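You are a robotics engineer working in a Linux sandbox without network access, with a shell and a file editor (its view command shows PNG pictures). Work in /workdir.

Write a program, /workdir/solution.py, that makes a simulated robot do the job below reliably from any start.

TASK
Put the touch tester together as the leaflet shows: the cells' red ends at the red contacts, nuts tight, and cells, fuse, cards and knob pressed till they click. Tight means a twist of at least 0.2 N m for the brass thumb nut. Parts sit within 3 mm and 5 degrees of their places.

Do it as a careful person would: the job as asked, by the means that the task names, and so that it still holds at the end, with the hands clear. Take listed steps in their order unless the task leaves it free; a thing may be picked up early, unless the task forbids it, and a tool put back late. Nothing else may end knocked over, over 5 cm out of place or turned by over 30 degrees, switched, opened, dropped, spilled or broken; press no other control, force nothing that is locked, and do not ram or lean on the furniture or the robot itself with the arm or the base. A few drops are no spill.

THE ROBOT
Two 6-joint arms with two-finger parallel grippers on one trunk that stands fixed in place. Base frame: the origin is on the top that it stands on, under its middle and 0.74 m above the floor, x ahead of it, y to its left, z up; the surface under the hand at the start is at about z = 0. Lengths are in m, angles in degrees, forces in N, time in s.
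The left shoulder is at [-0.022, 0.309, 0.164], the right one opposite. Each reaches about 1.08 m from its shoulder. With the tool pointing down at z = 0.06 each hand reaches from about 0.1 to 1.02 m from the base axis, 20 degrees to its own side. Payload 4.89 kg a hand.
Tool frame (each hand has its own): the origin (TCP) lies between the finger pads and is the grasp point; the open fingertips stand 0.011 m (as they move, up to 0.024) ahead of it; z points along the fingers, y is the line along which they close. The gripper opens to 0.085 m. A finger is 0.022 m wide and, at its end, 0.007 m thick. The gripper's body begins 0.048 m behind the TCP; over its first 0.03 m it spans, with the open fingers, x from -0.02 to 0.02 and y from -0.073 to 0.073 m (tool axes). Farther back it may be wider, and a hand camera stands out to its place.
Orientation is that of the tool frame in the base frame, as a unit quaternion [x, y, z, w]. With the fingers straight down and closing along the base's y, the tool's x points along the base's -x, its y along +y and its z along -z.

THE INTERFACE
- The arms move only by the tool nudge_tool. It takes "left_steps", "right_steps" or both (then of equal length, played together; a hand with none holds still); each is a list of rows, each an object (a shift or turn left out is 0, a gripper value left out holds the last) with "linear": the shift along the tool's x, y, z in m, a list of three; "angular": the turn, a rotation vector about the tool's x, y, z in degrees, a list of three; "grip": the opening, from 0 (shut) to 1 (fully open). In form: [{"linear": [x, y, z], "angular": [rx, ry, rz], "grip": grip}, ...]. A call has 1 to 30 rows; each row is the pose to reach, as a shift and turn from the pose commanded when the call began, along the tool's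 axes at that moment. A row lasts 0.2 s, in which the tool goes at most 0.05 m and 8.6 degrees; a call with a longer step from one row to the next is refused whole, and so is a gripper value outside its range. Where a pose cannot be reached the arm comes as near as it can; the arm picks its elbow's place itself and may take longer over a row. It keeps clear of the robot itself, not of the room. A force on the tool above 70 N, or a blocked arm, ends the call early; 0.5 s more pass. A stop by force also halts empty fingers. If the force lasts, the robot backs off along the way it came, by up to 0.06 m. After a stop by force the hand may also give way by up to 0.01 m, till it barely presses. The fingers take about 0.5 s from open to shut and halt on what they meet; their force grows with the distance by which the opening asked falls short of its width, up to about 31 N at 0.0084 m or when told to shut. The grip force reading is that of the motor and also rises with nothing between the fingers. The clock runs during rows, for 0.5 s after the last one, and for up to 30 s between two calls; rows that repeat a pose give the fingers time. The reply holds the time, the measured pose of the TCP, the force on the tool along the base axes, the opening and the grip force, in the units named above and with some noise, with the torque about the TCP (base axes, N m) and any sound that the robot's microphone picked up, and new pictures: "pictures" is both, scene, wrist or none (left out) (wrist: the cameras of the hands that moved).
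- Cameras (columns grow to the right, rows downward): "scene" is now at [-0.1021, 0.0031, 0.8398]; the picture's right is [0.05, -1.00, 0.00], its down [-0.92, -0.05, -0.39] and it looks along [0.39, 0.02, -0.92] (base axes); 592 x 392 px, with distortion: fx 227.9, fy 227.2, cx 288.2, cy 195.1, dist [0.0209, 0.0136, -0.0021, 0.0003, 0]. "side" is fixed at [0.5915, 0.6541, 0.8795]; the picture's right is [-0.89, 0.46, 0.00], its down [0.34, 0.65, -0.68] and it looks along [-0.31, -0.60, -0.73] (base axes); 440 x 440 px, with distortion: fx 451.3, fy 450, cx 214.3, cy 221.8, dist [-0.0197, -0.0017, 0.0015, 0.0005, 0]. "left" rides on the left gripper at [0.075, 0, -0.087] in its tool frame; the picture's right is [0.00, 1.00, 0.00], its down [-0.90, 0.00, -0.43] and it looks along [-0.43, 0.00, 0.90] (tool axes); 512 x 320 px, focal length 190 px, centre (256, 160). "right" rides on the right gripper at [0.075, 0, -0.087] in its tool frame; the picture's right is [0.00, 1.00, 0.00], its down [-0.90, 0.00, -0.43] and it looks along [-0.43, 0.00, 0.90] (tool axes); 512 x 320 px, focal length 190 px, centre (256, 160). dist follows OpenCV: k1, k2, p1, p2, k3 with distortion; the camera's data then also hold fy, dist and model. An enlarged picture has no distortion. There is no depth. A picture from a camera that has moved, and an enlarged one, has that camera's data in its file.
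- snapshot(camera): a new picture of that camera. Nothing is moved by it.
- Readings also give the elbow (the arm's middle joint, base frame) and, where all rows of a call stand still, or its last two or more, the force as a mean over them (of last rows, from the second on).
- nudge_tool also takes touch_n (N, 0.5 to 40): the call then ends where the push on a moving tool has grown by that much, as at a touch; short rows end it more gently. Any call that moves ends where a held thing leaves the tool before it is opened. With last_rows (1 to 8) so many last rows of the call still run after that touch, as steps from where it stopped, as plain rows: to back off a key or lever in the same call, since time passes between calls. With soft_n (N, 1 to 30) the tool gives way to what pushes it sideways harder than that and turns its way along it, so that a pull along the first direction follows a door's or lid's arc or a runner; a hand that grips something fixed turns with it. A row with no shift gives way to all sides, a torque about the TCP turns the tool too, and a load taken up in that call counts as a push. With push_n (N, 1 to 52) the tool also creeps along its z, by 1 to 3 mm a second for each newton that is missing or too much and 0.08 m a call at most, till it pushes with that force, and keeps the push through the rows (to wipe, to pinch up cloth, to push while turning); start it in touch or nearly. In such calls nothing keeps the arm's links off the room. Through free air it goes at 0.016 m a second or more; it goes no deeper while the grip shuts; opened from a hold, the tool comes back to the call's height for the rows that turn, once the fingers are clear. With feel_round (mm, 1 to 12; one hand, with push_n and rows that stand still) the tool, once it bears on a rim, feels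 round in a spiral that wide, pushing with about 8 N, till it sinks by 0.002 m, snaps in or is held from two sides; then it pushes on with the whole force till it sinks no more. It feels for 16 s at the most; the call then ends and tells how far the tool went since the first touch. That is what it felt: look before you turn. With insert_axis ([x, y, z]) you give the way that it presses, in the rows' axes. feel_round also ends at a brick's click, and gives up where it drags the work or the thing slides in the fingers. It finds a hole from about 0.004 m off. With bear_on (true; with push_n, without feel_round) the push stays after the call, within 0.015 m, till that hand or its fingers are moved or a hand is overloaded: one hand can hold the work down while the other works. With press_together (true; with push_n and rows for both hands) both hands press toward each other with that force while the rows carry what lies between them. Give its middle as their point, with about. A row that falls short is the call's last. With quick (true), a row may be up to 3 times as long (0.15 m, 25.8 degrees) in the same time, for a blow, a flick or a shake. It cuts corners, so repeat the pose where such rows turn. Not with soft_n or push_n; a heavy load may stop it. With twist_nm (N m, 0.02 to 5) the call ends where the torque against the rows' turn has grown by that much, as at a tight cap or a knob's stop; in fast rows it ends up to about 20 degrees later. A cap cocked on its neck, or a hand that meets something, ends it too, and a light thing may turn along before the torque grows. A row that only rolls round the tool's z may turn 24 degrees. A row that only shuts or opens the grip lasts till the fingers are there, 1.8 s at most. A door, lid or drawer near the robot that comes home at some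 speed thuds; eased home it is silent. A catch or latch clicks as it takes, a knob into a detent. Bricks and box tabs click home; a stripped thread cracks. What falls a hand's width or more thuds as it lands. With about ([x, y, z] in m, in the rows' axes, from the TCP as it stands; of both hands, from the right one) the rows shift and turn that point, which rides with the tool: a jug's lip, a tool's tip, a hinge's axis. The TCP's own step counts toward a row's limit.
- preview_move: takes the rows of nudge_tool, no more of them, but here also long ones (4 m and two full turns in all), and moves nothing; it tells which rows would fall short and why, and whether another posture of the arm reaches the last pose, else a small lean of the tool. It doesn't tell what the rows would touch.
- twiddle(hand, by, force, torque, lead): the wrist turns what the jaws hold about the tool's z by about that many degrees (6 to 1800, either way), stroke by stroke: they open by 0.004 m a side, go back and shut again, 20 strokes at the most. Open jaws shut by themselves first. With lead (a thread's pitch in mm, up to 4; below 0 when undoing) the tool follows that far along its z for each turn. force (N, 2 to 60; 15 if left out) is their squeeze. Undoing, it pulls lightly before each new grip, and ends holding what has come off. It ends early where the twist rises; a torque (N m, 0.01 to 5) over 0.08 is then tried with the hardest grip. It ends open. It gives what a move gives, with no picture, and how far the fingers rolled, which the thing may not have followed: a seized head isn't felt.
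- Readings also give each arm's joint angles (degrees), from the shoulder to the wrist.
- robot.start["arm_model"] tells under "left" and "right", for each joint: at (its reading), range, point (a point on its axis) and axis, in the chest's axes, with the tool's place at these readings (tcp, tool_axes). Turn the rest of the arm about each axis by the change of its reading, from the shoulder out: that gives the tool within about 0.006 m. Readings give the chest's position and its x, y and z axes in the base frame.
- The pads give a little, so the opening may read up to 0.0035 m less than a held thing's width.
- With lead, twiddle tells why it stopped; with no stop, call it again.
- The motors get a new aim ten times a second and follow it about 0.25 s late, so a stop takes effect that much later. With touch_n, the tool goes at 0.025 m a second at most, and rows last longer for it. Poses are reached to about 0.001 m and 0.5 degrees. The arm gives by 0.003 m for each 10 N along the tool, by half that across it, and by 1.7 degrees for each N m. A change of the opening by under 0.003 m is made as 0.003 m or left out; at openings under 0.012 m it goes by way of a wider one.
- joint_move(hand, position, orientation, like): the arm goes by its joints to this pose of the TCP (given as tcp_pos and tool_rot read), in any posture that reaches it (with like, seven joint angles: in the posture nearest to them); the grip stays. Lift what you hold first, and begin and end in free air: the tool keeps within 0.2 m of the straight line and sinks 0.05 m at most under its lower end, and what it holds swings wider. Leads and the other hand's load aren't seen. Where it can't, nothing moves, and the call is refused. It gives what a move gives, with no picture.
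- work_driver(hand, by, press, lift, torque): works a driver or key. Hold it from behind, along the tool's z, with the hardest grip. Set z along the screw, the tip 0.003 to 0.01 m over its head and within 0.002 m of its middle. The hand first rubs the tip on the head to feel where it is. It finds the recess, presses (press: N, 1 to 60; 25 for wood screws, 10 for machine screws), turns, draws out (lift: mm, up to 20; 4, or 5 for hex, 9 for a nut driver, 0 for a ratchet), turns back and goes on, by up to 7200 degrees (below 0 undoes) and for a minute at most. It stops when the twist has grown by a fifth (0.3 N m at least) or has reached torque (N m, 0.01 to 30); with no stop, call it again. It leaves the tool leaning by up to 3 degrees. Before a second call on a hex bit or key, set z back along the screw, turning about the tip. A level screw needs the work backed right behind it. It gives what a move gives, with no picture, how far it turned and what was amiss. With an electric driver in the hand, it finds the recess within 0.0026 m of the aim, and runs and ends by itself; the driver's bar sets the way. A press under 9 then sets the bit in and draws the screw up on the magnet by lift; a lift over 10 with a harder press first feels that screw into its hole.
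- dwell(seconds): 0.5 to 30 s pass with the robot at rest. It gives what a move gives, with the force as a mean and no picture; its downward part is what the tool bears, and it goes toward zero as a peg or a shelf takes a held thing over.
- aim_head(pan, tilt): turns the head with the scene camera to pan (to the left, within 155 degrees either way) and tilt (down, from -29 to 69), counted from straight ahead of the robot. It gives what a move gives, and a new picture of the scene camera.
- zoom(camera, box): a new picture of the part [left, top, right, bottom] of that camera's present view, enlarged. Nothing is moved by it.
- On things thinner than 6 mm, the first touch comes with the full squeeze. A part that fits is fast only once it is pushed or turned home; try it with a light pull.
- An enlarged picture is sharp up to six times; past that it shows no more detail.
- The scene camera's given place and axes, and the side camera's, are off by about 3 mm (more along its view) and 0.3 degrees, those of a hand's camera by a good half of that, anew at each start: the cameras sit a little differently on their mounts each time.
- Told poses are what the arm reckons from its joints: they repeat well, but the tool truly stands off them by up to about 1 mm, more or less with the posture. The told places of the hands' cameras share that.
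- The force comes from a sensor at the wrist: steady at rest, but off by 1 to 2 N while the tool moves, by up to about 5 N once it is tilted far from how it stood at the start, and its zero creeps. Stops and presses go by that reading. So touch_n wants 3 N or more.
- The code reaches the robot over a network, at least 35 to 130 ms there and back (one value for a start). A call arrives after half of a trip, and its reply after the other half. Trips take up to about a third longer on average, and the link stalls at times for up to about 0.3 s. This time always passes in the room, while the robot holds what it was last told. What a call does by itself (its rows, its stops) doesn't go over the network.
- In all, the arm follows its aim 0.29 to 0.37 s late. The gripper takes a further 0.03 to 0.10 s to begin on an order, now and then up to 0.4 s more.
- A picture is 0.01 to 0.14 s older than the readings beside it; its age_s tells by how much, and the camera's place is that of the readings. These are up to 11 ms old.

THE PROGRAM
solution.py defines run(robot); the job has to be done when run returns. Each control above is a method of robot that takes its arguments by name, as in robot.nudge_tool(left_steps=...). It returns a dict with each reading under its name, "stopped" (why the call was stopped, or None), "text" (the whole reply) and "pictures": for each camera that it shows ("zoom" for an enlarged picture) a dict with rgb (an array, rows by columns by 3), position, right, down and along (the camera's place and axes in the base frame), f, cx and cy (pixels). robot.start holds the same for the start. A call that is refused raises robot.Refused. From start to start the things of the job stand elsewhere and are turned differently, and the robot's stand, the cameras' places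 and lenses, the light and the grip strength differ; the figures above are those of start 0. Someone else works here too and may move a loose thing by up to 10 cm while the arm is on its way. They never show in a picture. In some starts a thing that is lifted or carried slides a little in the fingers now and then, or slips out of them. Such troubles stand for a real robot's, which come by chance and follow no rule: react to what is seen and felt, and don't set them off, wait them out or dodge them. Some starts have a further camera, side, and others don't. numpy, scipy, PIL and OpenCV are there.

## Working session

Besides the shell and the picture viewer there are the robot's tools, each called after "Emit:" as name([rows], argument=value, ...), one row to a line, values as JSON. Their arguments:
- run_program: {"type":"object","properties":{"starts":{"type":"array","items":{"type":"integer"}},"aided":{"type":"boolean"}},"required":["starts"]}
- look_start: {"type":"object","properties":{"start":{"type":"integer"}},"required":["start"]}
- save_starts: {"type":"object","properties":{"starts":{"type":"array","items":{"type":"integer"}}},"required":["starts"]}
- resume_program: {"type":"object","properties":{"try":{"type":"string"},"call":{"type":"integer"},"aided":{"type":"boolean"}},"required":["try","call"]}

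Start 0 reads:
t: 0.0
left_tcp_pos: [0.4723, -0.049, 0.2756]
left_tool_rot: [-0.001, 1.0, 0.0, 0.0]
left_ft_force: [0.0, 0.0, 0.0]
left_moment: [0.0, 0.0, 0.0]
left_gripper_width: 0.0853
left_gripper_force: 0.1
left_joint angles: [36.3, 16.6, 0.0, 81.2, 97.9, 90.0, 36.3]
left_elbow: [0.154, 0.3421, 0.5711]
right_tcp_pos: [0.5049, -0.5736, 0.3373]
right_tool_rot: [0.0, 1.0, 0.0, 0.001]
right_ft_force: [0.0, 0.0, 0.0]
right_moment: [0.0, 0.0, 0.0]
right_gripper_width: 0.0853
right_gripper_force: 0.1
right_joint angles: [-35.6, -5.6, 0.0, 96.7, 91.3, 90.0, -35.6]
right_elbow: [0.031, -0.3899, 0.587]
chest position: [0.0, -0.0, 0.1641]
chest axes: [[1.0, 0.0004, 0.0], [-0.0004, 1.0, 0.0], [0.0, 0.0, 1.0]]
head pan, tilt: [3.1, 67.1]
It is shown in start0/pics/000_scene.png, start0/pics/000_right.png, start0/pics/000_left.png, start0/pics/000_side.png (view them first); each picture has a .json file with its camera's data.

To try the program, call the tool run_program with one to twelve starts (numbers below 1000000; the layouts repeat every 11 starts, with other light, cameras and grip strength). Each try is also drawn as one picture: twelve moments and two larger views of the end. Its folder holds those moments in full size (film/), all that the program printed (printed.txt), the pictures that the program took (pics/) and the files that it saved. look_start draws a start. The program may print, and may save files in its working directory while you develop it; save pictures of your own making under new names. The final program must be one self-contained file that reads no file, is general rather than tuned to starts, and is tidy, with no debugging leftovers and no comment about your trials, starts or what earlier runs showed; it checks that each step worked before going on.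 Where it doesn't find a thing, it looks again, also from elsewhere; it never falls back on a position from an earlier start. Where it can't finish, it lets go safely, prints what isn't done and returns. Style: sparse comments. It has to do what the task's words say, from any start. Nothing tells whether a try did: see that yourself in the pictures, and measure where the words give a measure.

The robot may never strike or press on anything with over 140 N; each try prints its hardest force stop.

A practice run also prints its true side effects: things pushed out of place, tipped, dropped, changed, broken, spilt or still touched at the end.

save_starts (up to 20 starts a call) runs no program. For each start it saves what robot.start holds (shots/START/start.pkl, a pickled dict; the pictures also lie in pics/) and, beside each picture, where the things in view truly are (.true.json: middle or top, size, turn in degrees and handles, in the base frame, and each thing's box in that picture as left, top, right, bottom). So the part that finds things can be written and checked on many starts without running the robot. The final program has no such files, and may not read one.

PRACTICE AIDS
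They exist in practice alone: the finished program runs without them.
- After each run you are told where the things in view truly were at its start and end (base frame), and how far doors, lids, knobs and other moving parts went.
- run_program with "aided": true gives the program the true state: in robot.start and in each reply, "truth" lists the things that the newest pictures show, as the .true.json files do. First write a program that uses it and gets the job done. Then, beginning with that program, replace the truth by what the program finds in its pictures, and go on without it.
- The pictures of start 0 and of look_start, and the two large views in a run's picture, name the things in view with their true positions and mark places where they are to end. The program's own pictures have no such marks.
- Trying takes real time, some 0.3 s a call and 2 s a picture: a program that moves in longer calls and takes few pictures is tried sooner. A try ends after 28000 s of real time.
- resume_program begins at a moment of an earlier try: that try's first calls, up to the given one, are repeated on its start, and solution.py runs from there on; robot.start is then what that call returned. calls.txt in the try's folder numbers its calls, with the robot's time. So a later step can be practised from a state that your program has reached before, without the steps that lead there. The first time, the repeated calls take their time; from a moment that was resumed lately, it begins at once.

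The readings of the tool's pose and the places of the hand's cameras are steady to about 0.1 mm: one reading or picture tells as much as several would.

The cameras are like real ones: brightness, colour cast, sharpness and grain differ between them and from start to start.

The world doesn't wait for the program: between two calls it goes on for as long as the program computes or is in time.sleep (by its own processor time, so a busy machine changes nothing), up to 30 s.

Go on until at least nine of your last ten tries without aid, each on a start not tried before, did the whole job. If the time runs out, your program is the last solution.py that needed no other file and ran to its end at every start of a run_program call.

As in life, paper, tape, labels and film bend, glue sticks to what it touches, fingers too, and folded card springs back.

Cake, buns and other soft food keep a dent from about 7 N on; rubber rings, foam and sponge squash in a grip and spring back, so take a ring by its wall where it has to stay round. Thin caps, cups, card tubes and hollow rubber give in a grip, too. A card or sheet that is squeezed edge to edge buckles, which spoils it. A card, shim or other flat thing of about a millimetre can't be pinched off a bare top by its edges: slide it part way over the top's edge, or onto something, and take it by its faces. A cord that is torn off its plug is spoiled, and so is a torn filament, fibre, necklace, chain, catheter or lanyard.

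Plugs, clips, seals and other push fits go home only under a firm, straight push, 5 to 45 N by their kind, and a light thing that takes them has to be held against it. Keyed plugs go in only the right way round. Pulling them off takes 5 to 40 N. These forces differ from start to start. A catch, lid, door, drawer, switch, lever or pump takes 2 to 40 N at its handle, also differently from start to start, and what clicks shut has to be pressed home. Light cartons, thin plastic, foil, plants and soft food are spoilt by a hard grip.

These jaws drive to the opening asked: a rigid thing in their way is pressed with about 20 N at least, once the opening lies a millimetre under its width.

```bash
cd /workdir; ls -laR . | head -50; cat start0/pics/*.json; nproc; free -g; python3 -c "import numpy, scipy, cv2, PIL; print(numpy.__version__, scipy.__version__, cv2.__version__, PIL.__version__)"
```

```text
.:
total 16
drwxr-xr-x  4 agent agent 4096 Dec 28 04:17 .
drwxr-xr-x 22 root  root  4096 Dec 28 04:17 ..
drwxr-xr-x  2 agent agent 4096 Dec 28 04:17 pics
drwxr-xr-x  3 agent agent 4096 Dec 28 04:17 start0

./pics:
total 8
drwxr-xr-x 2 agent agent 4096 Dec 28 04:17 .
drwxr-xr-x 4 agent agent 4096 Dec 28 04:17 ..

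./start0:
total 12
drwxr-xr-x 3 agent agent 4096 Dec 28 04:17 .
drwxr-xr-x 4 agent agent 4096 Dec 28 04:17 ..
drwxr-xr-x 2 agent agent 4096 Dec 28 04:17 pics

./start0/pics:
total 1116
drwxr-xr-x 2 agent agent   4096 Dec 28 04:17 .
drwxr-xr-x 3 agent agent   4096 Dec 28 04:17 ..
-rw-r--r-- 1 agent agent    194 Jan  1  1970 000_left.json
-rw-r--r-- 1 agent agent 283534 Jan  1  1970 000_left.png
-rw-r--r-- 1 agent agent    196 Jan  1  1970 000_right.json
-rw-r--r-- 1 agent agent 229774 Jan  1  1970 000_right.png
-rw-r--r-- 1 agent agent    276 Jan  1  1970 000_scene.json
-rw-r--r-- 1 agent agent 299197 Jan  1  1970 000_scene.png
-rw-r--r-- 1 agent agent    277 Jan  1  1970 000_side.json
-rw-r--r-- 1 agent agent 294296 Jan  1  1970 000_side.png
{"position": [0.3978, -0.0486, 0.363], "right": [-0.0028, 1.0, -0.0014], "down": [0.9026, 0.0031, 0.4304], "along": [0.4304, -0.0, -0.9027], "f": 190.4, "cx": 256.0, "cy": 160.0, "age_s": 0.038}{"position": [0.4298, -0.5734, 0.425], "right": [-0.0015, 1.0, -0.0018], "down": [0.9017, 0.0021, 0.4324], "along": [0.4324, -0.001, -0.9017], "f": 190.4, "cx": 256.0, "cy": 160.0, "age_s": 0.045}{"position": [-0.1021, 0.0031, 0.8398], "right": [0.0541, -0.9985, 0.0], "down": [-0.9201, -0.0498, -0.3884], "along": [0.3878, 0.021, -0.9215], "f": 227.9, "cx": 288.2, "cy": 195.1, "fy": 227.2, "dist": [0.0209, 0.0136, -0.0021, 0.0003, 0], "model": "radial", "age_s": 0.037}{"position": [0.5915, 0.6541, 0.8795], "right": [-0.8873, 0.4611, 0.0], "down": [0.3389, 0.6521, -0.6781], "along": [-0.3127, -0.6017, -0.7349], "f": 451.3, "cx": 214.3, "cy": 221.8, "fy": 450.0, "dist": [-0.0197, -0.0017, 0.0015, 0.0005, 0], "model": "radial", "age_s": 0.074}2
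               total        used        free      shared  buff/cache   available
Mem:               3           0           3           0           0           3
Swap:              0           0           0
2.3.5 1.16.1 4.12.0 12.3.0
```

View /workdir/start0/pics/000_scene.png

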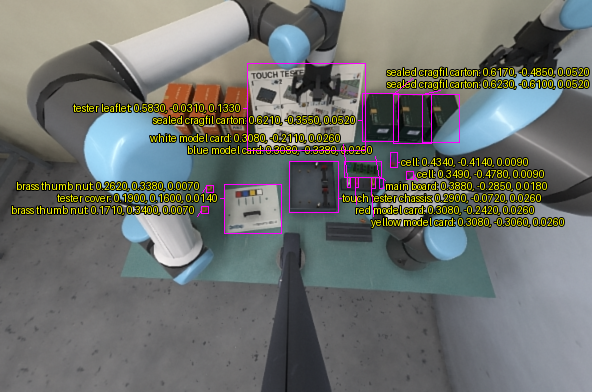

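View /workdir/start0/pics/000_left.png

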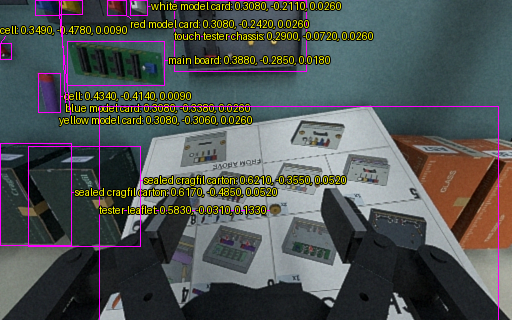

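View /workdir/start0/pics/000_right.png

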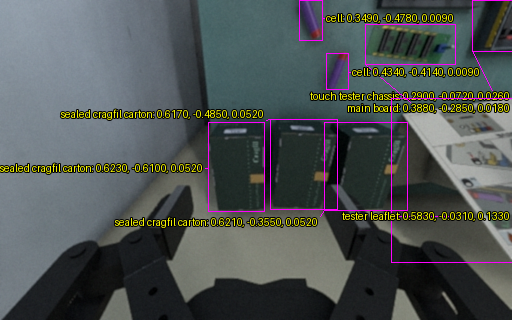

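View /workdir/start0/pics/000_side.png

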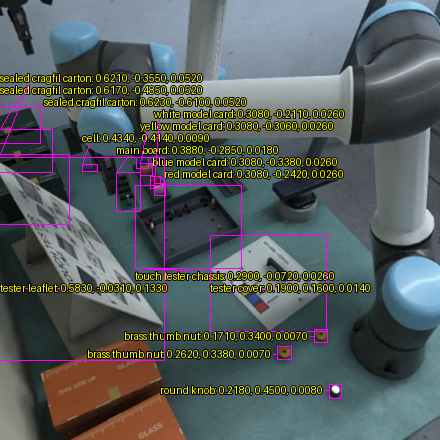

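Emit:
save_starts(starts=[0,1,2,3,4,5,6,7,8,9,10,11,12,13,14,15,16,17,18,19])

```text
shots/0: start.pkl, pics/000_scene.true.json, pics/000_right.true.json, pics/000_left.true.json, pics/000_side.true.json
shots/1: start.pkl, pics/000_scene.true.json, pics/000_right.true.json, pics/000_left.true.json, pics/000_side.true.json
shots/2: start.pkl, pics/000_scene.true.json, pics/000_right.true.json, pics/000_left.true.json, pics/000_side.true.json
shots/3: start.pkl, pics/000_scene.true.json, pics/000_right.true.json, pics/000_left.true.json, pics/000_side.true.json
shots/4: start.pkl, pics/000_scene.true.json, pics/000_right.true.json, pics/000_left.true.json, pics/000_side.true.json
shots/5: start.pkl, pics/000_scene.true.json, pics/000_right.true.json, pics/000_left.true.json, pics/000_side.true.json
shots/6: start.pkl, pics/000_scene.true.json, pics/000_right.true.json, pics/000_left.true.json, pics/000_side.true.json
shots/7: start.pkl, pics/000_scene.true.json, pics/000_right.true.json, pics/000_left.true.json, pics/000_side.true.json
shots/8: start.pkl, pics/000_scene.true.json, pics/000_right.true.json, pics/000_left.true.json, pics/000_side.true.json
shots/9: start.pkl, pics/000_scene.true.json, pics/000_right.true.json, pics/000_left.true.json, pics/000_side.true.json
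shots/10: start.pkl, pics/000_scene.true.json, pics/000_right.true.json, pics/000_left.true.json, pics/000_side.true.json
shots/11: start.pkl, pics/000_scene.true.json, pics/000_right.true.json, pics/000_left.true.json, pics/000_side.true.json
shots/12: start.pkl, pics/000_scene.true.json, pics/000_right.true.json, pics/000_left.true.json, pics/000_side.true.json
shots/13: start.pkl, pics/000_scene.true.json, pics/000_right.true.json, pics/000_left.true.json, pics/000_side.true.json
shots/14: start.pkl, pics/000_scene.true.json, pics/000_right.true.json, pics/000_left.true.json, pics/000_side.true.json
shots/15: start.pkl, pics/000_scene.true.json, pics/000_right.true.json, pics/000_left.true.json, pics/000_side.true.json
shots/16: start.pkl, pics/000_scene.true.json, pics/000_right.true.json, pics/000_left.true.json, pics/000_side.true.json
shots/17: start.pkl, pics/000_scene.true.json, pics/000_right.true.json, pics/000_left.true.json, pics/000_side.true.json
shots/18: start.pkl, pics/000_scene.true.json, pics/000_right.true.json, pics/000_left.true.json, pics/000_side.true.json
shots/19: start.pkl, pics/000_scene.true.json, pics/000_right.true.json, pics/000_left.true.json, pics/000_side.true.json
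```

```bash
cd /workdir; ls -R shots/0; cat shots/0/pics/000_scene.true.json; echo; python3 -c "
import pickle
s=pickle.load(open('shots/0/start.pkl','rb'))
for k,v in s.items():
    if k=='pictures':
        for c,p in v.items(): print(c,{a:(b if a!='rgb' else b.shape) for a,b in p.items()})
    else: print(k,repr(v))
"
```

```text
shots/0:
pics
start.pkl

shots/0/pics:
000_left.json
000_left.png
000_left.true.json
000_right.json
000_right.png
000_right.true.json
000_scene.json
000_scene.png
000_scene.true.json
000_side.json
000_side.png
000_side.true.json
{"time_s": 0.0, "things": [{"name": "touch tester chassis", "centre": [0.29, -0.072, 0.026], "size": [0.21, 0.18, 0.051], "yaw": 2.0, "tilt": 0, "foot_top_z": [0.0, 0.051], "box": [289, 161, 338, 212]}, {"name": "main board", "centre": [0.388, -0.285, 0.018], "size": [0.15, 0.05, 0.036], "yaw": 83.0, "tilt": 0, "foot_top_z": [0.0, 0.036], "box": [344, 161, 381, 177]}, {"name": "tester cover", "centre": [0.19, 0.16, 0.014], "size": [0.21, 0.18, 0.028], "yaw": -80.0, "tilt": 0, "foot_top_z": [0.0, 0.028], "box": [224, 184, 281, 233]}, {"name": "cell", "centre": [0.349, -0.478, 0.009], "size": [0.065, 0.018, 0.018], "yaw": 29.0, "tilt": 9, "foot_top_z": [-0.002, 0.019], "box": [406, 171, 413, 179]}, {"name": "cell", "centre": [0.434, -0.414, 0.009], "size": [0.065, 0.018, 0.018], "yaw": 166.0, "tilt": 9, "foot_top_z": [-0.002, 0.019], "box": [390, 152, 397, 167]}, {"name": "brass thumb nut", "centre": [0.171, 0.34, 0.007], "size": [0.026, 0.026, 0.014], "yaw": 112.0, "tilt": 0, "foot_top_z": [0.0, 0.014], "box": [201, 206, 208, 213]}, {"name": "brass thumb nut", "centre": [0.262, 0.338, 0.007], "size": [0.026, 0.026, 0.014], "yaw": 140.0, "tilt": 0, "foot_top_z": [0.0, 0.014], "box": [206, 185, 213, 192]}, {"name": "round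 knob", "centre": [0.218, 0.45, 0.008], "size": [0.022, 0.022, 0.016], "yaw": -176.0, "tilt": 0, "foot_top_z": [0.0, 0.016]}, {"name": "red model card", "centre": [0.308, -0.242, 0.026], "size": [0.008, 0.03, 0.042], "yaw": -90.0, "tilt": 1, "foot_top_z": [0.005, 0.047], "box": [355, 177, 358, 187]}, {"name": "blue model card", "centre": [0.308, -0.338, 0.026], "size": [0.008, 0.03, 0.042], "yaw": -90.0, "tilt": 1, "foot_top_z": [0.005, 0.047], "box": [379, 178, 383, 188]}, {"name": "yellow model card", "centre": [0.308, -0.306, 0.026], "size": [0.008, 0.03, 0.042], "yaw": -90.0, "tilt": 1, "foot_top_z": [0.005, 0.047], "box": [371, 177, 375, 188]}, {"name": "white model card", "centre": [0.308, -0.211, 0.026], "size": [0.008, 0.03, 0.042], "yaw": -90.0, "tilt": 1, "foot_top_z": [0.005, 0.047], "box": [347, 177, 350, 187]}, {"name": "tester leaflet", "centre": [0.583, -0.031, 0.133], "size": [0.42, 0.193, 0.265], "yaw": -81.0, "tilt": 0, "foot_top_z": [0.0, 0.265], "box": [247, 63, 365, 150]}, {"name": "sealed cragfil carton", "centre": [0.623, -0.61, 0.052], "size": [0.1, 0.165, 0.103], "yaw": -88.0, "tilt": 0, "foot_top_z": [0.0, 0.103], "box": [422, 94, 459, 142]}, {"name": "sealed cragfil carton", "centre": [0.617, -0.485, 0.052], "size": [0.1, 0.165, 0.103], "yaw": -92.0, "tilt": 0, "foot_top_z": [0.0, 0.103], "box": [393, 94, 431, 143]}, {"name": "sealed cragfil carton", "centre": [0.621, -0.355, 0.052], "size": [0.1, 0.165, 0.103], "yaw": -89.0, "tilt": 0, "foot_top_z": [0.0, 0.103], "box": [362, 93, 398, 141]}]}
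stopped None
text 't: 0.0\nleft_tcp_pos: [0.4723, -0.049, 0.2756]\nleft_tool_rot: [-0.001, 1.0, 0.0, 0.0]\nleft_ft_force: [0.0, 0.0, 0.0]\nleft_moment: [0.0, 0.0, 0.0]\nleft_gripper_width: 0.0853\nleft_gripper_force: 0.1\nleft_joint angles: [36.3, 16.6, 0.0, 81.2, 97.9, 90.0, 36.3]\nleft_elbow: [0.154, 0.3421, 0.5711]\nright_tcp_pos: [0.5049, -0.5736, 0.3373]\nright_tool_rot: [0.0, 1.0, 0.0, 0.001]\nright_ft_force: [0.0, 0.0, 0.0]\nright_moment: [0.0, 0.0, 0.0]\nright_gripper_width: 0.0853\nright_gripper_force: 0.1\nright_joint angles: [-35.6, -5.6, 0.0, 96.7, 91.3, 90.0, -35.6]\nright_elbow: [0.031, -0.3899, 0.587]\nchest position: [0.0, -0.0, 0.1641]\nchest axes: [[1.0, 0.0004, 0.0], [-0.0004, 1.0, 0.0], [0.0, 0.0, 1.0]]\nhead pan, tilt: [3.1, 67.1]'
t 0.0
left_tcp_pos [0.4723, -0.049, 0.2756]
left_tool_rot [-0.001, 1.0, 0.0, 0.0]
left_ft_force [0.0, 0.0, 0.0]
left_moment [0.0, 0.0, 0.0]
left_gripper_width 0.0853
left_gripper_force 0.1
left_joint angles [36.3, 16.6, 0.0, 81.2, 97.9, 90.0, 36.3]
left_elbow [0.154, 0.3421, 0.5711]
right_tcp_pos [0.5049, -0.5736, 0.3373]
right_tool_rot [0.0, 1.0, 0.0, 0.001]
right_ft_force [0.0, 0.0, 0.0]
right_moment [0.0, 0.0, 0.0]
right_gripper_width 0.0853
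right_gripper_force 0.1
right_joint angles [-35.6, -5.6, 0.0, 96.7, 91.3, 90.0, -35.6]
right_elbow [0.031, -0.3899, 0.587]
chest position [0.0, -0.0, 0.1641]
chest axes [[1.0, 0.0004, 0.0], [-0.0004, 1.0, 0.0], [0.0, 0.0, 1.0]]
head pan, tilt [3.1, 67.1]
scene {'position': array([-0.1021,  0.0031,  0.8398]), 'right': array([ 0.0541, -0.9985,  0.    ]), 'down': array([-0.9201, -0.0498, -0.3884]), 'along': array([ 0.3878,  0.021 , -0.9215]), 'f': 227.9, 'cx': 288.2, 'cy': 195.1, 'fy': 227.2, 'dist': array([ 0.0209,  0.0136, -0.0021,  0.0003,  0.    ]), 'model': 'radial', 'age_s': 0.037, 'rgb': (392, 592, 3)}
right {'position': array([ 0.4298, -0.5734,  0.425 ]), 'right': array([-0.0015,  1.    , -0.0018]), 'down': array([0.9017, 0.0021, 0.4324]), 'along': array([ 0.4324, -0.001 , -0.9017]), 'f': 190.4, 'cx': 256.0, 'cy': 160.0, 'age_s': 0.045, 'rgb': (320, 512, 3)}
left {'position': array([ 0.3978, -0.0486,  0.363 ]), 'right': array([-0.0028,  1.    , -0.0014]), 'down': array([0.9026, 0.0031, 0.4304]), 'along': array([ 0.4304, -0.    , -0.9027]), 'f': 190.4, 'cx': 256.0, 'cy': 160.0, 'age_s': 0.038, 'rgb': (320, 512, 3)}
side {'position': array([0.5915, 0.6541, 0.8795]), 'right': array([-0.8873,  0.4611,  0.    ]), 'down': array([ 0.3389,  0.6521, -0.6781]), 'along': array([-0.3127, -0.6017, -0.7349]), 'f': 451.3, 'cx': 214.3, 'cy': 221.8, 'fy': 450.0, 'dist': array([-0.0197, -0.0017,  0.0015,  0.0005,  0.    ]), 'model': 'radial', 'age_s': 0.074, 'rgb': (440, 440, 3)}
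arm_model {'left': {'at': [36.3, 16.65, 0.0, 81.22, 97.89, 90.0, 36.34], 'range': [[-170.0, 170.0], [-95.0, 112.0], [0.0, 0.0], [2.0, 164.0], [-66.0, 273.0], [-170.0, 170.0], [-175.0, 175.0]], 'point': [[0.06, 0.42, 0.0], [-0.0217, 0.3088, 0.0], [-0.0217, 0.3088, 0.0], [0.154, 0.3423, 0.4072], [0.4669, 0.1124, 0.3536], [0.3917, 0.01, 0.3536], [0.4723, -0.0492, 0.2536]], 'axis': [[0.0, 0.0, -1.0], [0.5921, 0.8059, 0.0], [0.0, 0.0, 0.0], [0.5921, 0.8059, 0.0], [-0.5921, -0.8059, 0.0], [0.8059, -0.5921, 0.0003], [-0.0003, 0.0001, 1.0]], 'slides': [False, False, False, False, False, False, False], 'tcp': [0.4724, -0.0492, 0.1115], 'tool_axes': [[-1.0, -0.0007, -0.0003], [-0.0007, 1.0, -0.0001], [0.0003, -0.0001, -1.0]]}, 'right': {'at': [-35.65, -5.58, 0.0, 96.72, 91.25, 89.96, -35.62], 'range': [[-170.0, 170.0], [-95.0, 112.0], [0.0, 0.0], [2.0, 164.0], [-66.0, 273.0], [-170.0, 170.0], [-175.0, 175.0]], 'point': [[0.06, -0.42, 0.0], [0.1404, -0.3079, 0.0], [0.1404, -0.3079, 0.0], [0.0305, -0.3902, 0.423], [0.349, -0.6186, 0.4152], [0.423, -0.5154, 0.4152], [0.5044, -0.5738, 0.3154]], 'axis': [[0.0, 0.0, 1.0], [0.5828, 0.8126, 0.0], [0.0, 0.0, 0.0], [0.5828, 0.8126, 0.0], [-0.5828, -0.8126, 0.0], [-0.8126, 0.5828, -0.0021], [0.0021, -0.0006, -1.0]], 'slides': [False, False, False, False, False, False, False], 'tcp': [0.5047, -0.5739, 0.1734], 'tool_axes': [[-1.0, 0.0005, -0.0021], [0.0005, 1.0, -0.0006], [0.0021, -0.0006, -1.0]]}}
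```

```bash
cd /workdir; mkdir -p v; cat > truths.py <<'E'
import json,glob,pickle,sys
def things(s):
    out=[]
    for f in sorted(glob.glob(f'shots/{s}/pics/*.true.json')):
        for t in json.load(open(f))['things']:
            if not any(t['name']==o['name'] and t['centre']==o['centre'] for o in out): out.append(t)
    return out
if __name__=='__main__':
  for s in sys.argv[1:]:
    st=pickle.load(open(f'shots/{s}/start.pkl','rb'))
    print('==',s,st['left_tcp_pos'],st['right_tcp_pos'],st['head pan, tilt'],list(st['pictures']),st['pictures']['scene']['position'], st['chest position'])
    for t in sorted(things(s),key=lambda t:t['name']):
        print('  ',t['name'],t['centre'],t['size'],t['yaw'],t['tilt'],{k:v for k,v in t.items() if k not in('name','centre','size','yaw','tilt','box','foot_top_z')} or '')
E
python3 truths.py 0 1 2 3 4 5 6 7 8 9 10 11
python3 -c "
from PIL import Image
for k in range(3):
    W=Image.new('RGB',(1600,1200))
    for i in range(4):
        s=k*4+i
        im=Image.open(f'shots/{s}/pics/000_scene.png').crop((96,20,496,320)).resize((800,600),Image.LANCZOS)
        W.paste(im,((i%2)*800,(i//2)*600))
    W.save(f'v/sc{k}.png')
"
```

```text
== 0 [0.4723, -0.049, 0.2756] [0.5049, -0.5736, 0.3373] [3.1, 67.1] ['scene', 'right', 'left', 'side'] [-0.1021  0.0031  0.8398] [0.0, -0.0, 0.1641]
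   blue model card [0.308, -0.338, 0.026] [0.008, 0.03, 0.042] -90.0 1 
   brass thumb nut [0.171, 0.34, 0.007] [0.026, 0.026, 0.014] 112.0 0 
   brass thumb nut [0.262, 0.338, 0.007] [0.026, 0.026, 0.014] 140.0 0 
   cell [0.349, -0.478, 0.009] [0.065, 0.018, 0.018] 29.0 9 
   cell [0.434, -0.414, 0.009] [0.065, 0.018, 0.018] 166.0 9 
   main board [0.388, -0.285, 0.018] [0.15, 0.05, 0.036] 83.0 0 
   red model card [0.308, -0.242, 0.026] [0.008, 0.03, 0.042] -90.0 1 
   round knob [0.218, 0.45, 0.008] [0.022, 0.022, 0.016] -176.0 0 
   sealed cragfil carton [0.623, -0.61, 0.052] [0.1, 0.165, 0.103] -88.0 0 
   sealed cragfil carton [0.617, -0.485, 0.052] [0.1, 0.165, 0.103] -92.0 0 
   sealed cragfil carton [0.621, -0.355, 0.052] [0.1, 0.165, 0.103] -89.0 0 
   tester cover [0.19, 0.16, 0.014] [0.21, 0.18, 0.028] -80.0 0 
   tester leaflet [0.583, -0.031, 0.133] [0.42, 0.193, 0.265] -81.0 0 
   touch tester chassis [0.29, -0.072, 0.026] [0.21, 0.18, 0.051] 2.0 0 
   white model card [0.308, -0.211, 0.026] [0.008, 0.03, 0.042] -90.0 1 
   yellow model card [0.308, -0.306, 0.026] [0.008, 0.03, 0.042] -90.0 1 
== 1 [0.6419, 0.0833, 0.2534] [0.5205, -0.4501, 0.3201] [5.7, 61.0] ['scene', 'right', 'left', 'side'] [-0.0949  0.0065  0.8463] [-0.0, -0.0001, 0.164]
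   blue model card [0.252, -0.278, 0.026] [0.008, 0.03, 0.042] -87.0 1 
   brass thumb nut [0.288, 0.418, 0.007] [0.026, 0.026, 0.014] -91.0 0 
   brass thumb nut [0.24, 0.515, 0.007] [0.026, 0.026, 0.014] -4.0 0 
   cell [0.288, -0.458, 0.009] [0.065, 0.018, 0.018] -126.0 9 
   cell [0.345, -0.406, 0.009] [0.065, 0.018, 0.018] 40.0 63 
   fuse [0.362, -0.248, 0.003] [0.005, 0.019, 0.02] 127.0 90 
   main board [0.04, -0.215, 0.028] [0.15, 0.05, 0.036] -3.0 8 
   red model card [0.247, -0.183, 0.026] [0.008, 0.03, 0.042] -87.0 1 
   round knob [0.349, 0.426, 0.008] [0.022, 0.022, 0.016] -157.0 0 
   sealed cragfil carton [0.567, -0.435, 0.052] [0.1, 0.165, 0.103] -92.0 0 
   sealed cragfil carton [0.573, -0.56, 0.052] [0.1, 0.165, 0.103] -88.0 0 
   tester cover [0.218, 0.249, 0.014] [0.21, 0.18, 0.028] -88.0 0 
   tester leaflet [0.514, 0.012, 0.133] [0.42, 0.193, 0.265] -104.0 0 
   touch tester chassis [0.218, 0.006, 0.026] [0.21, 0.18, 0.051] -18.0 0 
   white model card [0.246, -0.151, 0.026] [0.008, 0.03, 0.042] -87.0 1 
   yellow model card [0.25, -0.246, 0.026] [0.008, 0.03, 0.042] -87.0 1 
== 2 [0.6345, 0.3355, 0.2934] [0.6452, -0.2839, 0.3066] [1.1, 67.3] ['scene', 'right', 'left', 'side'] [-0.1022  0.0012  0.8396] [0.0001, -0.0001, 0.164]
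   blue model card [0.401, -0.242, 0.026] [0.008, 0.03, 0.042] -82.0 1 
   brass thumb nut [0.355, 0.555, 0.007] [0.026, 0.026, 0.014] 74.0 0 
   brass thumb nut [0.376, 0.473, 0.007] [0.026, 0.026, 0.014] 126.0 0 
   cell [0.16, -0.343, 0.009] [0.065, 0.018, 0.018] 65.0 9 
   cell [0.254, -0.208, 0.009] [0.065, 0.018, 0.018] 116.0 9 
   fuse [0.293, -0.132, 0.003] [0.005, 0.019, 0.02] -85.0 90 
   main board [0.083, -0.174, 0.026] [0.15, 0.05, 0.036] -84.0 9 
   red model card [0.387, -0.147, 0.026] [0.008, 0.03, 0.042] -82.0 1 
   round knob [0.199, 0.441, 0.008] [0.022, 0.022, 0.016] -107.0 0 
   sealed ampelvo carton [0.611, 0.36, 0.051] [0.102, 0.191, 0.103] -92.0 0 
   sealed cragfil carton [0.621, -0.255, 0.052] [0.1, 0.165, 0.103] -89.0 0 
   sealed cragfil carton [0.617, -0.385, 0.052] [0.1, 0.165, 0.103] -93.0 0 
   tester cover [0.309, 0.31, 0.014] [0.21, 0.18, 0.028] -7.0 0 
   touch tester chassis [0.308, 0.058, 0.026] [0.21, 0.18, 0.051] -82.0 0 
   white model card [0.382, -0.116, 0.026] [0.008, 0.03, 0.042] -82.0 1 
   yellow model card [0.396, -0.21, 0.026] [0.008, 0.03, 0.042] -82.0 1 Traceback (most recent call last):
  File "/workdir/truths.py", line 11, in <module>
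    print('==',s,st['left_tcp_pos'],st['right_tcp_pos'],st['head pan, tilt'],list(st['pictures']),st['pictures']['scene']['position'], st['chest position'])
                                                        ~~^^^^^^^^^^^^^^^^^^
KeyError: 'head pan, tilt'
```

```bash
cd /workdir; sed -i "s/st\['head pan, tilt'\]/st.get('head pan, tilt')/" truths.py; python3 truths.py 3 4 5 6 7 8 9 10 11 | grep -v carton; python3 -c "
import pickle
for s in range(20):
    st=pickle.load(open(f'shots/{s}/start.pkl','rb'));print(s,[k for k in st if 'head' in k],list(st['pictures']), {c:(p['rgb'].shape,p['f']) for c,p in st['pictures'].items()})
print(pickle.load(open(f'shots/3/start.pkl','rb'))['text'])
"
```

```text
== 3 [0.5603, 0.0301, 0.337] [0.4545, -0.4121, 0.3163] None ['scene', 'right', 'left', 'side'] [0.4262 1.0982 0.8671] [-0.0001, -0.0, 0.164]
   blue model card [0.326, -0.3, 0.026] [0.008, 0.03, 0.042] -88.0 1 
   brass thumb nut [0.062, 0.19, 0.007] [0.026, 0.026, 0.014] 105.0 0 
   brass thumb nut [0.22, 0.449, 0.007] [0.026, 0.026, 0.014] 23.0 0 
   cell [0.189, -0.377, 0.009] [0.065, 0.018, 0.018] 67.0 9 
   cell [0.323, -0.445, 0.011] [0.065, 0.018, 0.018] -66.0 10 
   cell rest [0.362, -0.388, 0.007] [0.06, 0.11, 0.013] -81.0 0 
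   fuse [0.434, -0.132, 0.003] [0.005, 0.019, 0.02] 59.0 90 
   main board [0.111, -0.165, 0.018] [0.15, 0.05, 0.036] -88.0 0 
   red model card [0.322, -0.204, 0.026] [0.008, 0.03, 0.042] -88.0 1 
   round knob [0.116, 0.317, 0.008] [0.022, 0.022, 0.016] 15.0 0 
   tester cover [0.329, 0.267, 0.014] [0.21, 0.18, 0.028] -13.0 0 
   tester leaflet [0.574, -0.006, 0.133] [0.42, 0.193, 0.265] -89.0 0 
   touch tester chassis [0.3, 0.01, 0.026] [0.21, 0.18, 0.051] -91.0 0 
   white model card [0.32, -0.173, 0.026] [0.008, 0.03, 0.042] -88.0 1 
   yellow model card [0.324, -0.268, 0.026] [0.008, 0.03, 0.042] -88.0 1 
== 4 [0.5564, 0.0723, 0.322] [0.5663, -0.5254, 0.2473] None ['scene', 'right', 'left', 'side'] [-0.0455  0.1872  1.1351] [0.0, -0.0001, 0.164]
   blue model card [0.294, -0.34, 0.026] [0.008, 0.03, 0.042] -94.0 1 
   brass thumb nut [0.194, 0.394, 0.007] [0.026, 0.026, 0.014] -33.0 0 
   brass thumb nut [0.319, 0.423, 0.007] [0.026, 0.026, 0.014] -95.0 0 
   cell [0.303, -0.42, 0.013] [0.065, 0.018, 0.018] -3.0 9 
   cell [0.402, -0.4, 0.009] [0.065, 0.018, 0.018] 12.0 9 
   fuse [0.358, -0.265, 0.003] [0.005, 0.019, 0.02] -152.0 90 
   main board [0.068, -0.134, 0.028] [0.15, 0.05, 0.036] -146.0 8 
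   red model card [0.3, -0.245, 0.026] [0.008, 0.03, 0.042] -94.0 1 
   round knob [0.403, 0.342, 0.008] [0.022, 0.022, 0.016] 100.0 0 
   tester cover [0.198, 0.223, 0.014] [0.21, 0.18, 0.028] -171.0 0 
   touch tester chassis [0.306, -0.057, 0.026] [0.21, 0.18, 0.051] 178.0 0 
   white model card [0.302, -0.214, 0.026] [0.008, 0.03, 0.042] -94.0 1 
   yellow model card [0.296, -0.308, 0.026] [0.008, 0.03, 0.042] -94.0 1 
== 5 [0.5541, -0.0904, 0.2681] [0.5369, -0.5872, 0.2738] [-19.1, 68.5] ['scene', 'right', 'left', 'side'] [-0.1069 -0.0185  0.8385] [-0.0001, 0.0001, 0.164]
   blue model card [0.365, -0.331, 0.026] [0.008, 0.03, 0.042] -88.0 1 
   brass thumb nut [0.071, 0.237, 0.007] [0.026, 0.026, 0.014] 60.0 0 
   brass thumb nut [0.32, 0.313, 0.007] [0.026, 0.026, 0.014] 165.0 0 
   cell [0.231, -0.612, 0.009] [0.065, 0.018, 0.018] 132.0 9 
   cell [0.336, -0.578, 0.009] [0.065, 0.018, 0.018] 18.0 9 
   fuse [0.347, -0.464, 0.003] [0.005, 0.019, 0.02] -13.0 90 
   main board [0.199, -0.512, 0.031] [0.15, 0.05, 0.036] 4.0 0 
   red model card [0.362, -0.235, 0.026] [0.008, 0.03, 0.042] -88.0 1 
   round knob [0.383, 0.223, 0.008] [0.022, 0.022, 0.016] 109.0 0 
   tester cover [0.244, 0.132, 0.014] [0.21, 0.18, 0.028] -102.0 0 
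   tester leaflet [0.531, -0.146, 0.133] [0.42, 0.193, 0.265] -88.0 0 
   touch tester chassis [0.175, -0.152, 0.026] [0.21, 0.18, 0.051] -168.0 0 
   white model card [0.36, -0.204, 0.026] [0.008, 0.03, 0.042] -88.0 1 
   yellow model card [0.364, -0.299, 0.026] [0.008, 0.03, 0.042] -88.0 1 
== 6 [0.4701, -0.0641, 0.277] [0.5113, -0.4857, 0.3163] None ['scene', 'right', 'left', 'side'] [0.4343 0.7834 0.7242] [-0.0, -0.0, 0.164]
   blue model card [0.308, -0.338, 0.026] [0.008, 0.03, 0.042] -90.0 1 
   brass thumb nut [0.096, 0.298, 0.007] [0.026, 0.026, 0.014] 39.0 0 
   brass thumb nut [0.173, 0.187, 0.007] [0.026, 0.026, 0.014] -100.0 0 
   cell [0.355, -0.543, 0.009] [0.065, 0.018, 0.018] -104.0 9 
   cell [0.428, -0.395, 0.009] [0.065, 0.018, 0.018] 78.0 9 
   fuse [0.385, -0.245, 0.003] [0.005, 0.019, 0.02] 77.0 90 
   main board [0.087, -0.216, 0.031] [0.15, 0.05, 0.036] -170.0 10 
   red model card [0.308, -0.242, 0.026] [0.008, 0.03, 0.042] -90.0 1 
   round knob [0.192, 0.453, 0.008] [0.022, 0.022, 0.016] 48.0 0 
   tester cover [0.329, 0.231, 0.014] [0.21, 0.18, 0.028] 90.0 0 
   tester leaflet [0.588, -0.051, 0.133] [0.42, 0.193, 0.265] -87.0 0 
   touch tester chassis [0.296, -0.053, 0.026] [0.21, 0.18, 0.051] -100.0 0 
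   white model card [0.308, -0.211, 0.026] [0.008, 0.03, 0.042] -90.0 1 
   yellow model card [0.308, -0.306, 0.026] [0.008, 0.03, 0.042] -90.0 1 
== 7 [0.1593, 0.7791, 0.313] [0.5605, -0.0301, 0.3163] [3.0, 58.3] ['scene', 'right', 'left', 'side'] [-0.0915  0.0035  0.8496] [-0.0, -0.0, 0.164]
   blue model card [0.372, -0.076, 0.026] [0.008, 0.03, 0.042] -90.0 1 
   brass thumb nut [0.257, 0.572, 0.007] [0.026, 0.026, 0.014] 31.0 0 
   brass thumb nut [0.339, 0.57, 0.007] [0.026, 0.026, 0.014] -79.0 0 
   cell [0.11, -0.201, 0.009] [0.065, 0.018, 0.018] 25.0 9 
   cell [0.249, -0.305, 0.009] [0.065, 0.018, 0.018] -34.0 108 
   fuse [0.247, -0.076, 0.008] [0.005, 0.019, 0.02] 0.0 111 
   main board [0.124, -0.093, 0.025] [0.15, 0.05, 0.036] -174.0 6 
   red model card [0.373, 0.02, 0.026] [0.008, 0.03, 0.042] -90.0 1 
   round knob [0.382, 0.62, 0.008] [0.022, 0.022, 0.016] 126.0 0 
   slotted card holder [0.372, -0.013, 0.009] [0.17, 0.05, 0.018] -90.0 0 
   tester cover [0.297, 0.407, 0.014] [0.21, 0.18, 0.028] 77.0 0 
   tester leaflet [0.531, 0.162, 0.133] [0.42, 0.193, 0.265] -87.0 0 
   touch tester chassis [0.22, 0.141, 0.026] [0.21, 0.18, 0.051] -84.0 0 
   white model card [0.373, 0.051, 0.026] [0.008, 0.03, 0.042] -90.0 1 
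   yellow model card [0.372, -0.044, 0.026] [0.008, 0.03, 0.042] -90.0 1 
== 8 [0.5524, 0.0981, 0.2715] [0.5445, -0.4052, 0.3261] None ['scene', 'right', 'left', 'side'] [-0.6847  0.8877  0.9444] [0.0, 0.0001, 0.1638]
   blue model card [0.308, -0.238, 0.026] [0.008, 0.03, 0.042] -90.0 1 
   brass thumb nut [0.01, 0.276, 0.007] [0.026, 0.026, 0.014] 50.0 0 
   brass thumb nut [0.243, 0.55, 0.007] [0.026, 0.026, 0.014] -168.0 0 
   cell [0.401, -0.417, 0.009] [0.065, 0.018, 0.018] -133.0 9 
   cell [0.416, -0.243, 0.009] [0.065, 0.018, 0.018] 23.0 9 
   fuse [0.383, -0.155, 0.003] [0.005, 0.019, 0.02] -159.0 90 
   main board [0.096, -0.174, 0.02] [0.15, 0.05, 0.036] 118.0 2 
   red model card [0.308, -0.142, 0.026] [0.008, 0.03, 0.042] -90.0 1 
   round knob [0.161, 0.482, 0.008] [0.022, 0.022, 0.016] 78.0 0 
   tester cover [0.234, 0.28, 0.014] [0.21, 0.18, 0.028] -94.0 0 
   tester leaflet [0.56, 0.04, 0.133] [0.42, 0.193, 0.265] -78.0 0 
   touch tester chassis [0.229, 0.039, 0.026] [0.21, 0.18, 0.051] -10.0 0 
   white model card [0.308, -0.111, 0.026] [0.008, 0.03, 0.042] -90.0 1 
   yellow model card [0.308, -0.206, 0.026] [0.008, 0.03, 0.042] -90.0 1 
== 9 [0.3957, 0.4846, 0.2637] [0.5589, -0.0442, 0.3442] None ['scene', 'right', 'left', 'side'] [-0.0547  0.982   0.6726] [0.0001, 0.0, 0.1641]
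   blue model card [0.318, -0.134, 0.026] [0.008, 0.03, 0.042] -84.0 1 
   brass thumb nut [0.217, 0.6, 0.007] [0.026, 0.026, 0.014] -49.0 0 
   brass thumb nut [0.465, 0.462, 0.007] [0.026, 0.026, 0.014] -16.0 0 
   cell [0.126, -0.243, 0.013] [0.065, 0.018, 0.018] -18.0 9 
   cell [0.47, -0.149, 0.009] [0.065, 0.018, 0.018] 165.0 9 
   fuse [0.378, -0.039, 0.003] [0.005, 0.019, 0.02] 79.0 90 
   main board [0.142, -0.101, 0.026] [0.15, 0.05, 0.036] -10.0 6 
   red model card [0.308, -0.038, 0.026] [0.008, 0.03, 0.042] -84.0 1 
   round knob [0.323, 0.587, 0.008] [0.022, 0.022, 0.016] -56.0 0 
   tester cover [0.247, 0.406, 0.014] [0.21, 0.18, 0.028] -96.0 0 
   touch tester chassis [0.257, 0.155, 0.026] [0.21, 0.18, 0.051] 81.0 0 
   white model card [0.305, -0.007, 0.026] [0.008, 0.03, 0.042] -84.0 1 
   yellow model card [0.315, -0.102, 0.026] [0.008, 0.03, 0.042] -84.0 1 
== 10 [0.3871, -0.0407, 0.3326] [0.5129, -0.2822, 0.2717] None ['scene', 'right', 'left', 'side'] [0.4305 0.6201 0.78  ] [0.0002, -0.0001, 0.1639]
   blue model card [0.303, -0.446, 0.026] [0.008, 0.03, 0.042] -91.0 1 
   brass thumb nut [0.209, 0.341, 0.007] [0.026, 0.026, 0.014] -160.0 0 
   brass thumb nut [0.46, 0.211, 0.007] [0.026, 0.026, 0.014] -62.0 0 
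   cell [0.301, -0.588, 0.009] [0.065, 0.018, 0.018] -41.0 9 
   cell [0.471, -0.497, 0.009] [0.065, 0.018, 0.018] 83.0 9 
   fuse [0.386, -0.306, 0.003] [0.005, 0.019, 0.02] -26.0 90 
   main board [0.069, -0.584, 0.02] [0.15, 0.05, 0.036] 84.0 5 
   red model card [0.304, -0.35, 0.026] [0.008, 0.03, 0.042] -91.0 1 
   round knob [0.168, 0.292, 0.008] [0.022, 0.022, 0.016] 54.0 0 
   slotted card holder [0.304, -0.382, 0.009] [0.17, 0.05, 0.018] -91.0 0 
   tester cover [0.224, 0.131, 0.014] [0.21, 0.18, 0.028] -110.0 0 
   tester leaflet [0.553, -0.156, 0.133] [0.42, 0.193, 0.265] -79.0 0 
   touch tester chassis [0.295, -0.161, 0.026] [0.21, 0.18, 0.051] -94.0 0 
   white model card [0.304, -0.319, 0.026] [0.008, 0.03, 0.042] -91.0 1 
   yellow model card [0.304, -0.414, 0.026] [0.008, 0.03, 0.042] -91.0 1 
== 11 [0.4732, 0.0394, 0.3] [0.4832, -0.6077, 0.3377] [4.6, 67.3] ['scene', 'right', 'left', 'side'] [-0.1024  0.0046  0.8396] [-0.0001, 0.0, 0.164]
   blue model card [0.308, -0.338, 0.026] [0.008, 0.03, 0.042] -90.0 1 
   brass thumb nut [0.171, 0.34, 0.007] [0.026, 0.026, 0.014] 112.0 0 
   brass thumb nut [0.262, 0.338, 0.007] [0.026, 0.026, 0.014] 140.0 0 
   cell [0.349, -0.478, 0.009] [0.065, 0.018, 0.018] 29.0 9 
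   cell [0.434, -0.414, 0.009] [0.065, 0.018, 0.018] 166.0 9 
   fuse [0.158, -0.266, 0.01] [0.005, 0.019, 0.02] -22.0 180 
   main board [0.388, -0.285, 0.018] [0.15, 0.05, 0.036] 83.0 0 
   red model card [0.308, -0.242, 0.026] [0.008, 0.03, 0.042] -90.0 1 
   round knob [0.218, 0.45, 0.008] [0.022, 0.022, 0.016] -176.0 0 
   tester cover [0.19, 0.16, 0.014] [0.21, 0.18, 0.028] -80.0 0 
   tester leaflet [0.583, -0.031, 0.133] [0.42, 0.193, 0.265] -81.0 0 
   touch tester chassis [0.29, -0.072, 0.026] [0.21, 0.18, 0.051] 2.0 0 
   white model card [0.308, -0.211, 0.026] [0.008, 0.03, 0.042] -90.0 1 
   yellow model card [0.308, -0.306, 0.026] [0.008, 0.03, 0.042] -90.0 1 
0 ['head pan, tilt'] ['scene', 'right', 'left', 'side'] {'scene': ((392, 592, 3), 227.9), 'right': ((320, 512, 3), 190.4), 'left': ((320, 512, 3), 190.4), 'side': ((440, 440, 3), 451.3)}
1 ['head pan, tilt'] ['scene', 'right', 'left', 'side'] {'scene': ((392, 592, 3), 249.7), 'right': ((320, 512, 3), 190.4), 'left': ((320, 512, 3), 190.4), 'side': ((440, 440, 3), 548.5)}
2 ['head pan, tilt'] ['scene', 'right', 'left', 'side'] {'scene': ((392, 592, 3), 269.8), 'right': ((320, 512, 3), 190.4), 'left': ((320, 512, 3), 190.4), 'side': ((440, 440, 3), 588.7)}
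3 [] ['scene', 'right', 'left', 'side'] {'scene': ((392, 592, 3), 529.7), 'right': ((320, 512, 3), 190.4), 'left': ((320, 512, 3), 190.4), 'side': ((440, 440, 3), 376.3)}
4 [] ['scene', 'right', 'left', 'side'] {'scene': ((392, 592, 3), 288.4), 'right': ((320, 512, 3), 190.4), 'left': ((320, 512, 3), 190.4), 'side': ((440, 440, 3), 588.7)}
5 ['head pan, tilt'] ['scene', 'right', 'left', 'side'] {'scene': ((392, 592, 3), 267.0), 'right': ((320, 512, 3), 190.4), 'left': ((320, 512, 3), 190.4), 'side': ((440, 440, 3), 382.4)}
6 [] ['scene', 'right', 'left', 'side'] {'scene': ((392, 592, 3), 441.1), 'right': ((320, 512, 3), 190.4), 'left': ((320, 512, 3), 190.4), 'side': ((440, 440, 3), 588.7)}
7 ['head pan, tilt'] ['scene', 'right', 'left', 'side'] {'scene': ((392, 592, 3), 223.2), 'right': ((320, 512, 3), 190.4), 'left': ((320, 512, 3), 190.4), 'side': ((440, 440, 3), 492.5)}
8 [] ['scene', 'right', 'left', 'side'] {'scene': ((392, 592, 3), 529.7), 'right': ((320, 512, 3), 190.4), 'left': ((320, 512, 3), 190.4), 'side': ((440, 440, 3), 484.9)}
9 [] ['scene', 'right', 'left', 'side'] {'scene': ((392, 592, 3), 450.3), 'right': ((320, 512, 3), 190.4), 'left': ((320, 512, 3), 190.4), 'side': ((440, 440, 3), 588.7)}
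10 [] ['scene', 'right', 'left', 'side'] {'scene': ((392, 592, 3), 460.5), 'right': ((320, 512, 3), 190.4), 'left': ((320, 512, 3), 190.4), 'side': ((440, 440, 3), 402.7)}
11 ['head pan, tilt'] ['scene', 'right', 'left', 'side'] {'scene': ((392, 592, 3), 283.6), 'right': ((320, 512, 3), 190.4), 'left': ((320, 512, 3), 190.4), 'side': ((440, 440, 3), 403.2)}
12 [] ['scene', 'right', 'left', 'side'] {'scene': ((392, 592, 3), 348.4), 'right': ((320, 512, 3), 190.4), 'left': ((320, 512, 3), 190.4), 'side': ((440, 440, 3), 439.6)}
13 [] ['scene', 'right', 'left', 'side'] {'scene': ((392, 592, 3), 529.7), 'right': ((320, 512, 3), 190.4), 'left': ((320, 512, 3), 190.4), 'side': ((440, 440, 3), 588.7)}
14 [] ['scene', 'right', 'left', 'side'] {'scene': ((392, 592, 3), 433.3), 'right': ((320, 512, 3), 190.4), 'left': ((320, 512, 3), 190.4), 'side': ((440, 440, 3), 525.9)}
15 [] ['scene', 'right', 'left', 'side'] {'scene': ((392, 592, 3), 494.9), 'right': ((320, 512, 3), 190.4), 'left': ((320, 512, 3), 190.4), 'side': ((440, 440, 3), 588.7)}
16 [] ['scene', 'right', 'left', 'side'] {'scene': ((392, 592, 3), 420.5), 'right': ((320, 512, 3), 190.4), 'left': ((320, 512, 3), 190.4), 'side': ((440, 440, 3), 424.0)}
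17 [] ['scene', 'right', 'left', 'side'] {'scene': ((392, 592, 3), 453.0), 'right': ((320, 512, 3), 190.4), 'left': ((320, 512, 3), 190.4), 'side': ((440, 440, 3), 396.5)}
18 ['head pan, tilt'] ['scene', 'right', 'left', 'side'] {'scene': ((392, 592, 3), 238.9), 'right': ((320, 512, 3), 190.4), 'left': ((320, 512, 3), 190.4), 'side': ((440, 440, 3), 588.7)}
19 [] ['scene', 'right', 'left', 'side'] {'scene': ((392, 592, 3), 419.4), 'right': ((320, 512, 3), 190.4), 'left': ((320, 512, 3), 190.4), 'side': ((440, 440, 3), 340.5)}
t: 0.0
left_tcp_pos: [0.5603, 0.0301, 0.337]
left_tool_rot: [-0.001, 1.0, 0.0, 0.0]
left_ft_force: [0.0, 0.0, 0.0]
left_moment: [0.0, 0.0, 0.0]
left_gripper_width: 0.0851
left_gripper_force: 0.0
left_joint angles: [25.8, 17.6, 0.0, 71.0, 88.6, 90.0, 25.8]
left_elbow: [0.1719, 0.358, 0.5689]
right_tcp_pos: [0.4545, -0.4121, 0.3163]
right_tool_rot: [0.0, 1.0, -0.001, 0.0]
right_ft_force: [0.0, 0.0, 0.0]
right_moment: [0.0, 0.0, 0.0]
right_gripper_width: 0.0851
right_gripper_force: 0.0
right_joint angles: [-18.7, -16.5, 0.0, 108.4, 91.9, 90.1, -18.7]
right_elbow: [-0.0519, -0.3748, 0.5721]
chest position: [-0.0001, -0.0, 0.164]
chest axes: [[1.0, 0.0004, 0.0], [-0.0004, 1.0, 0.0], [0.0, 0.0, 1.0]]
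```

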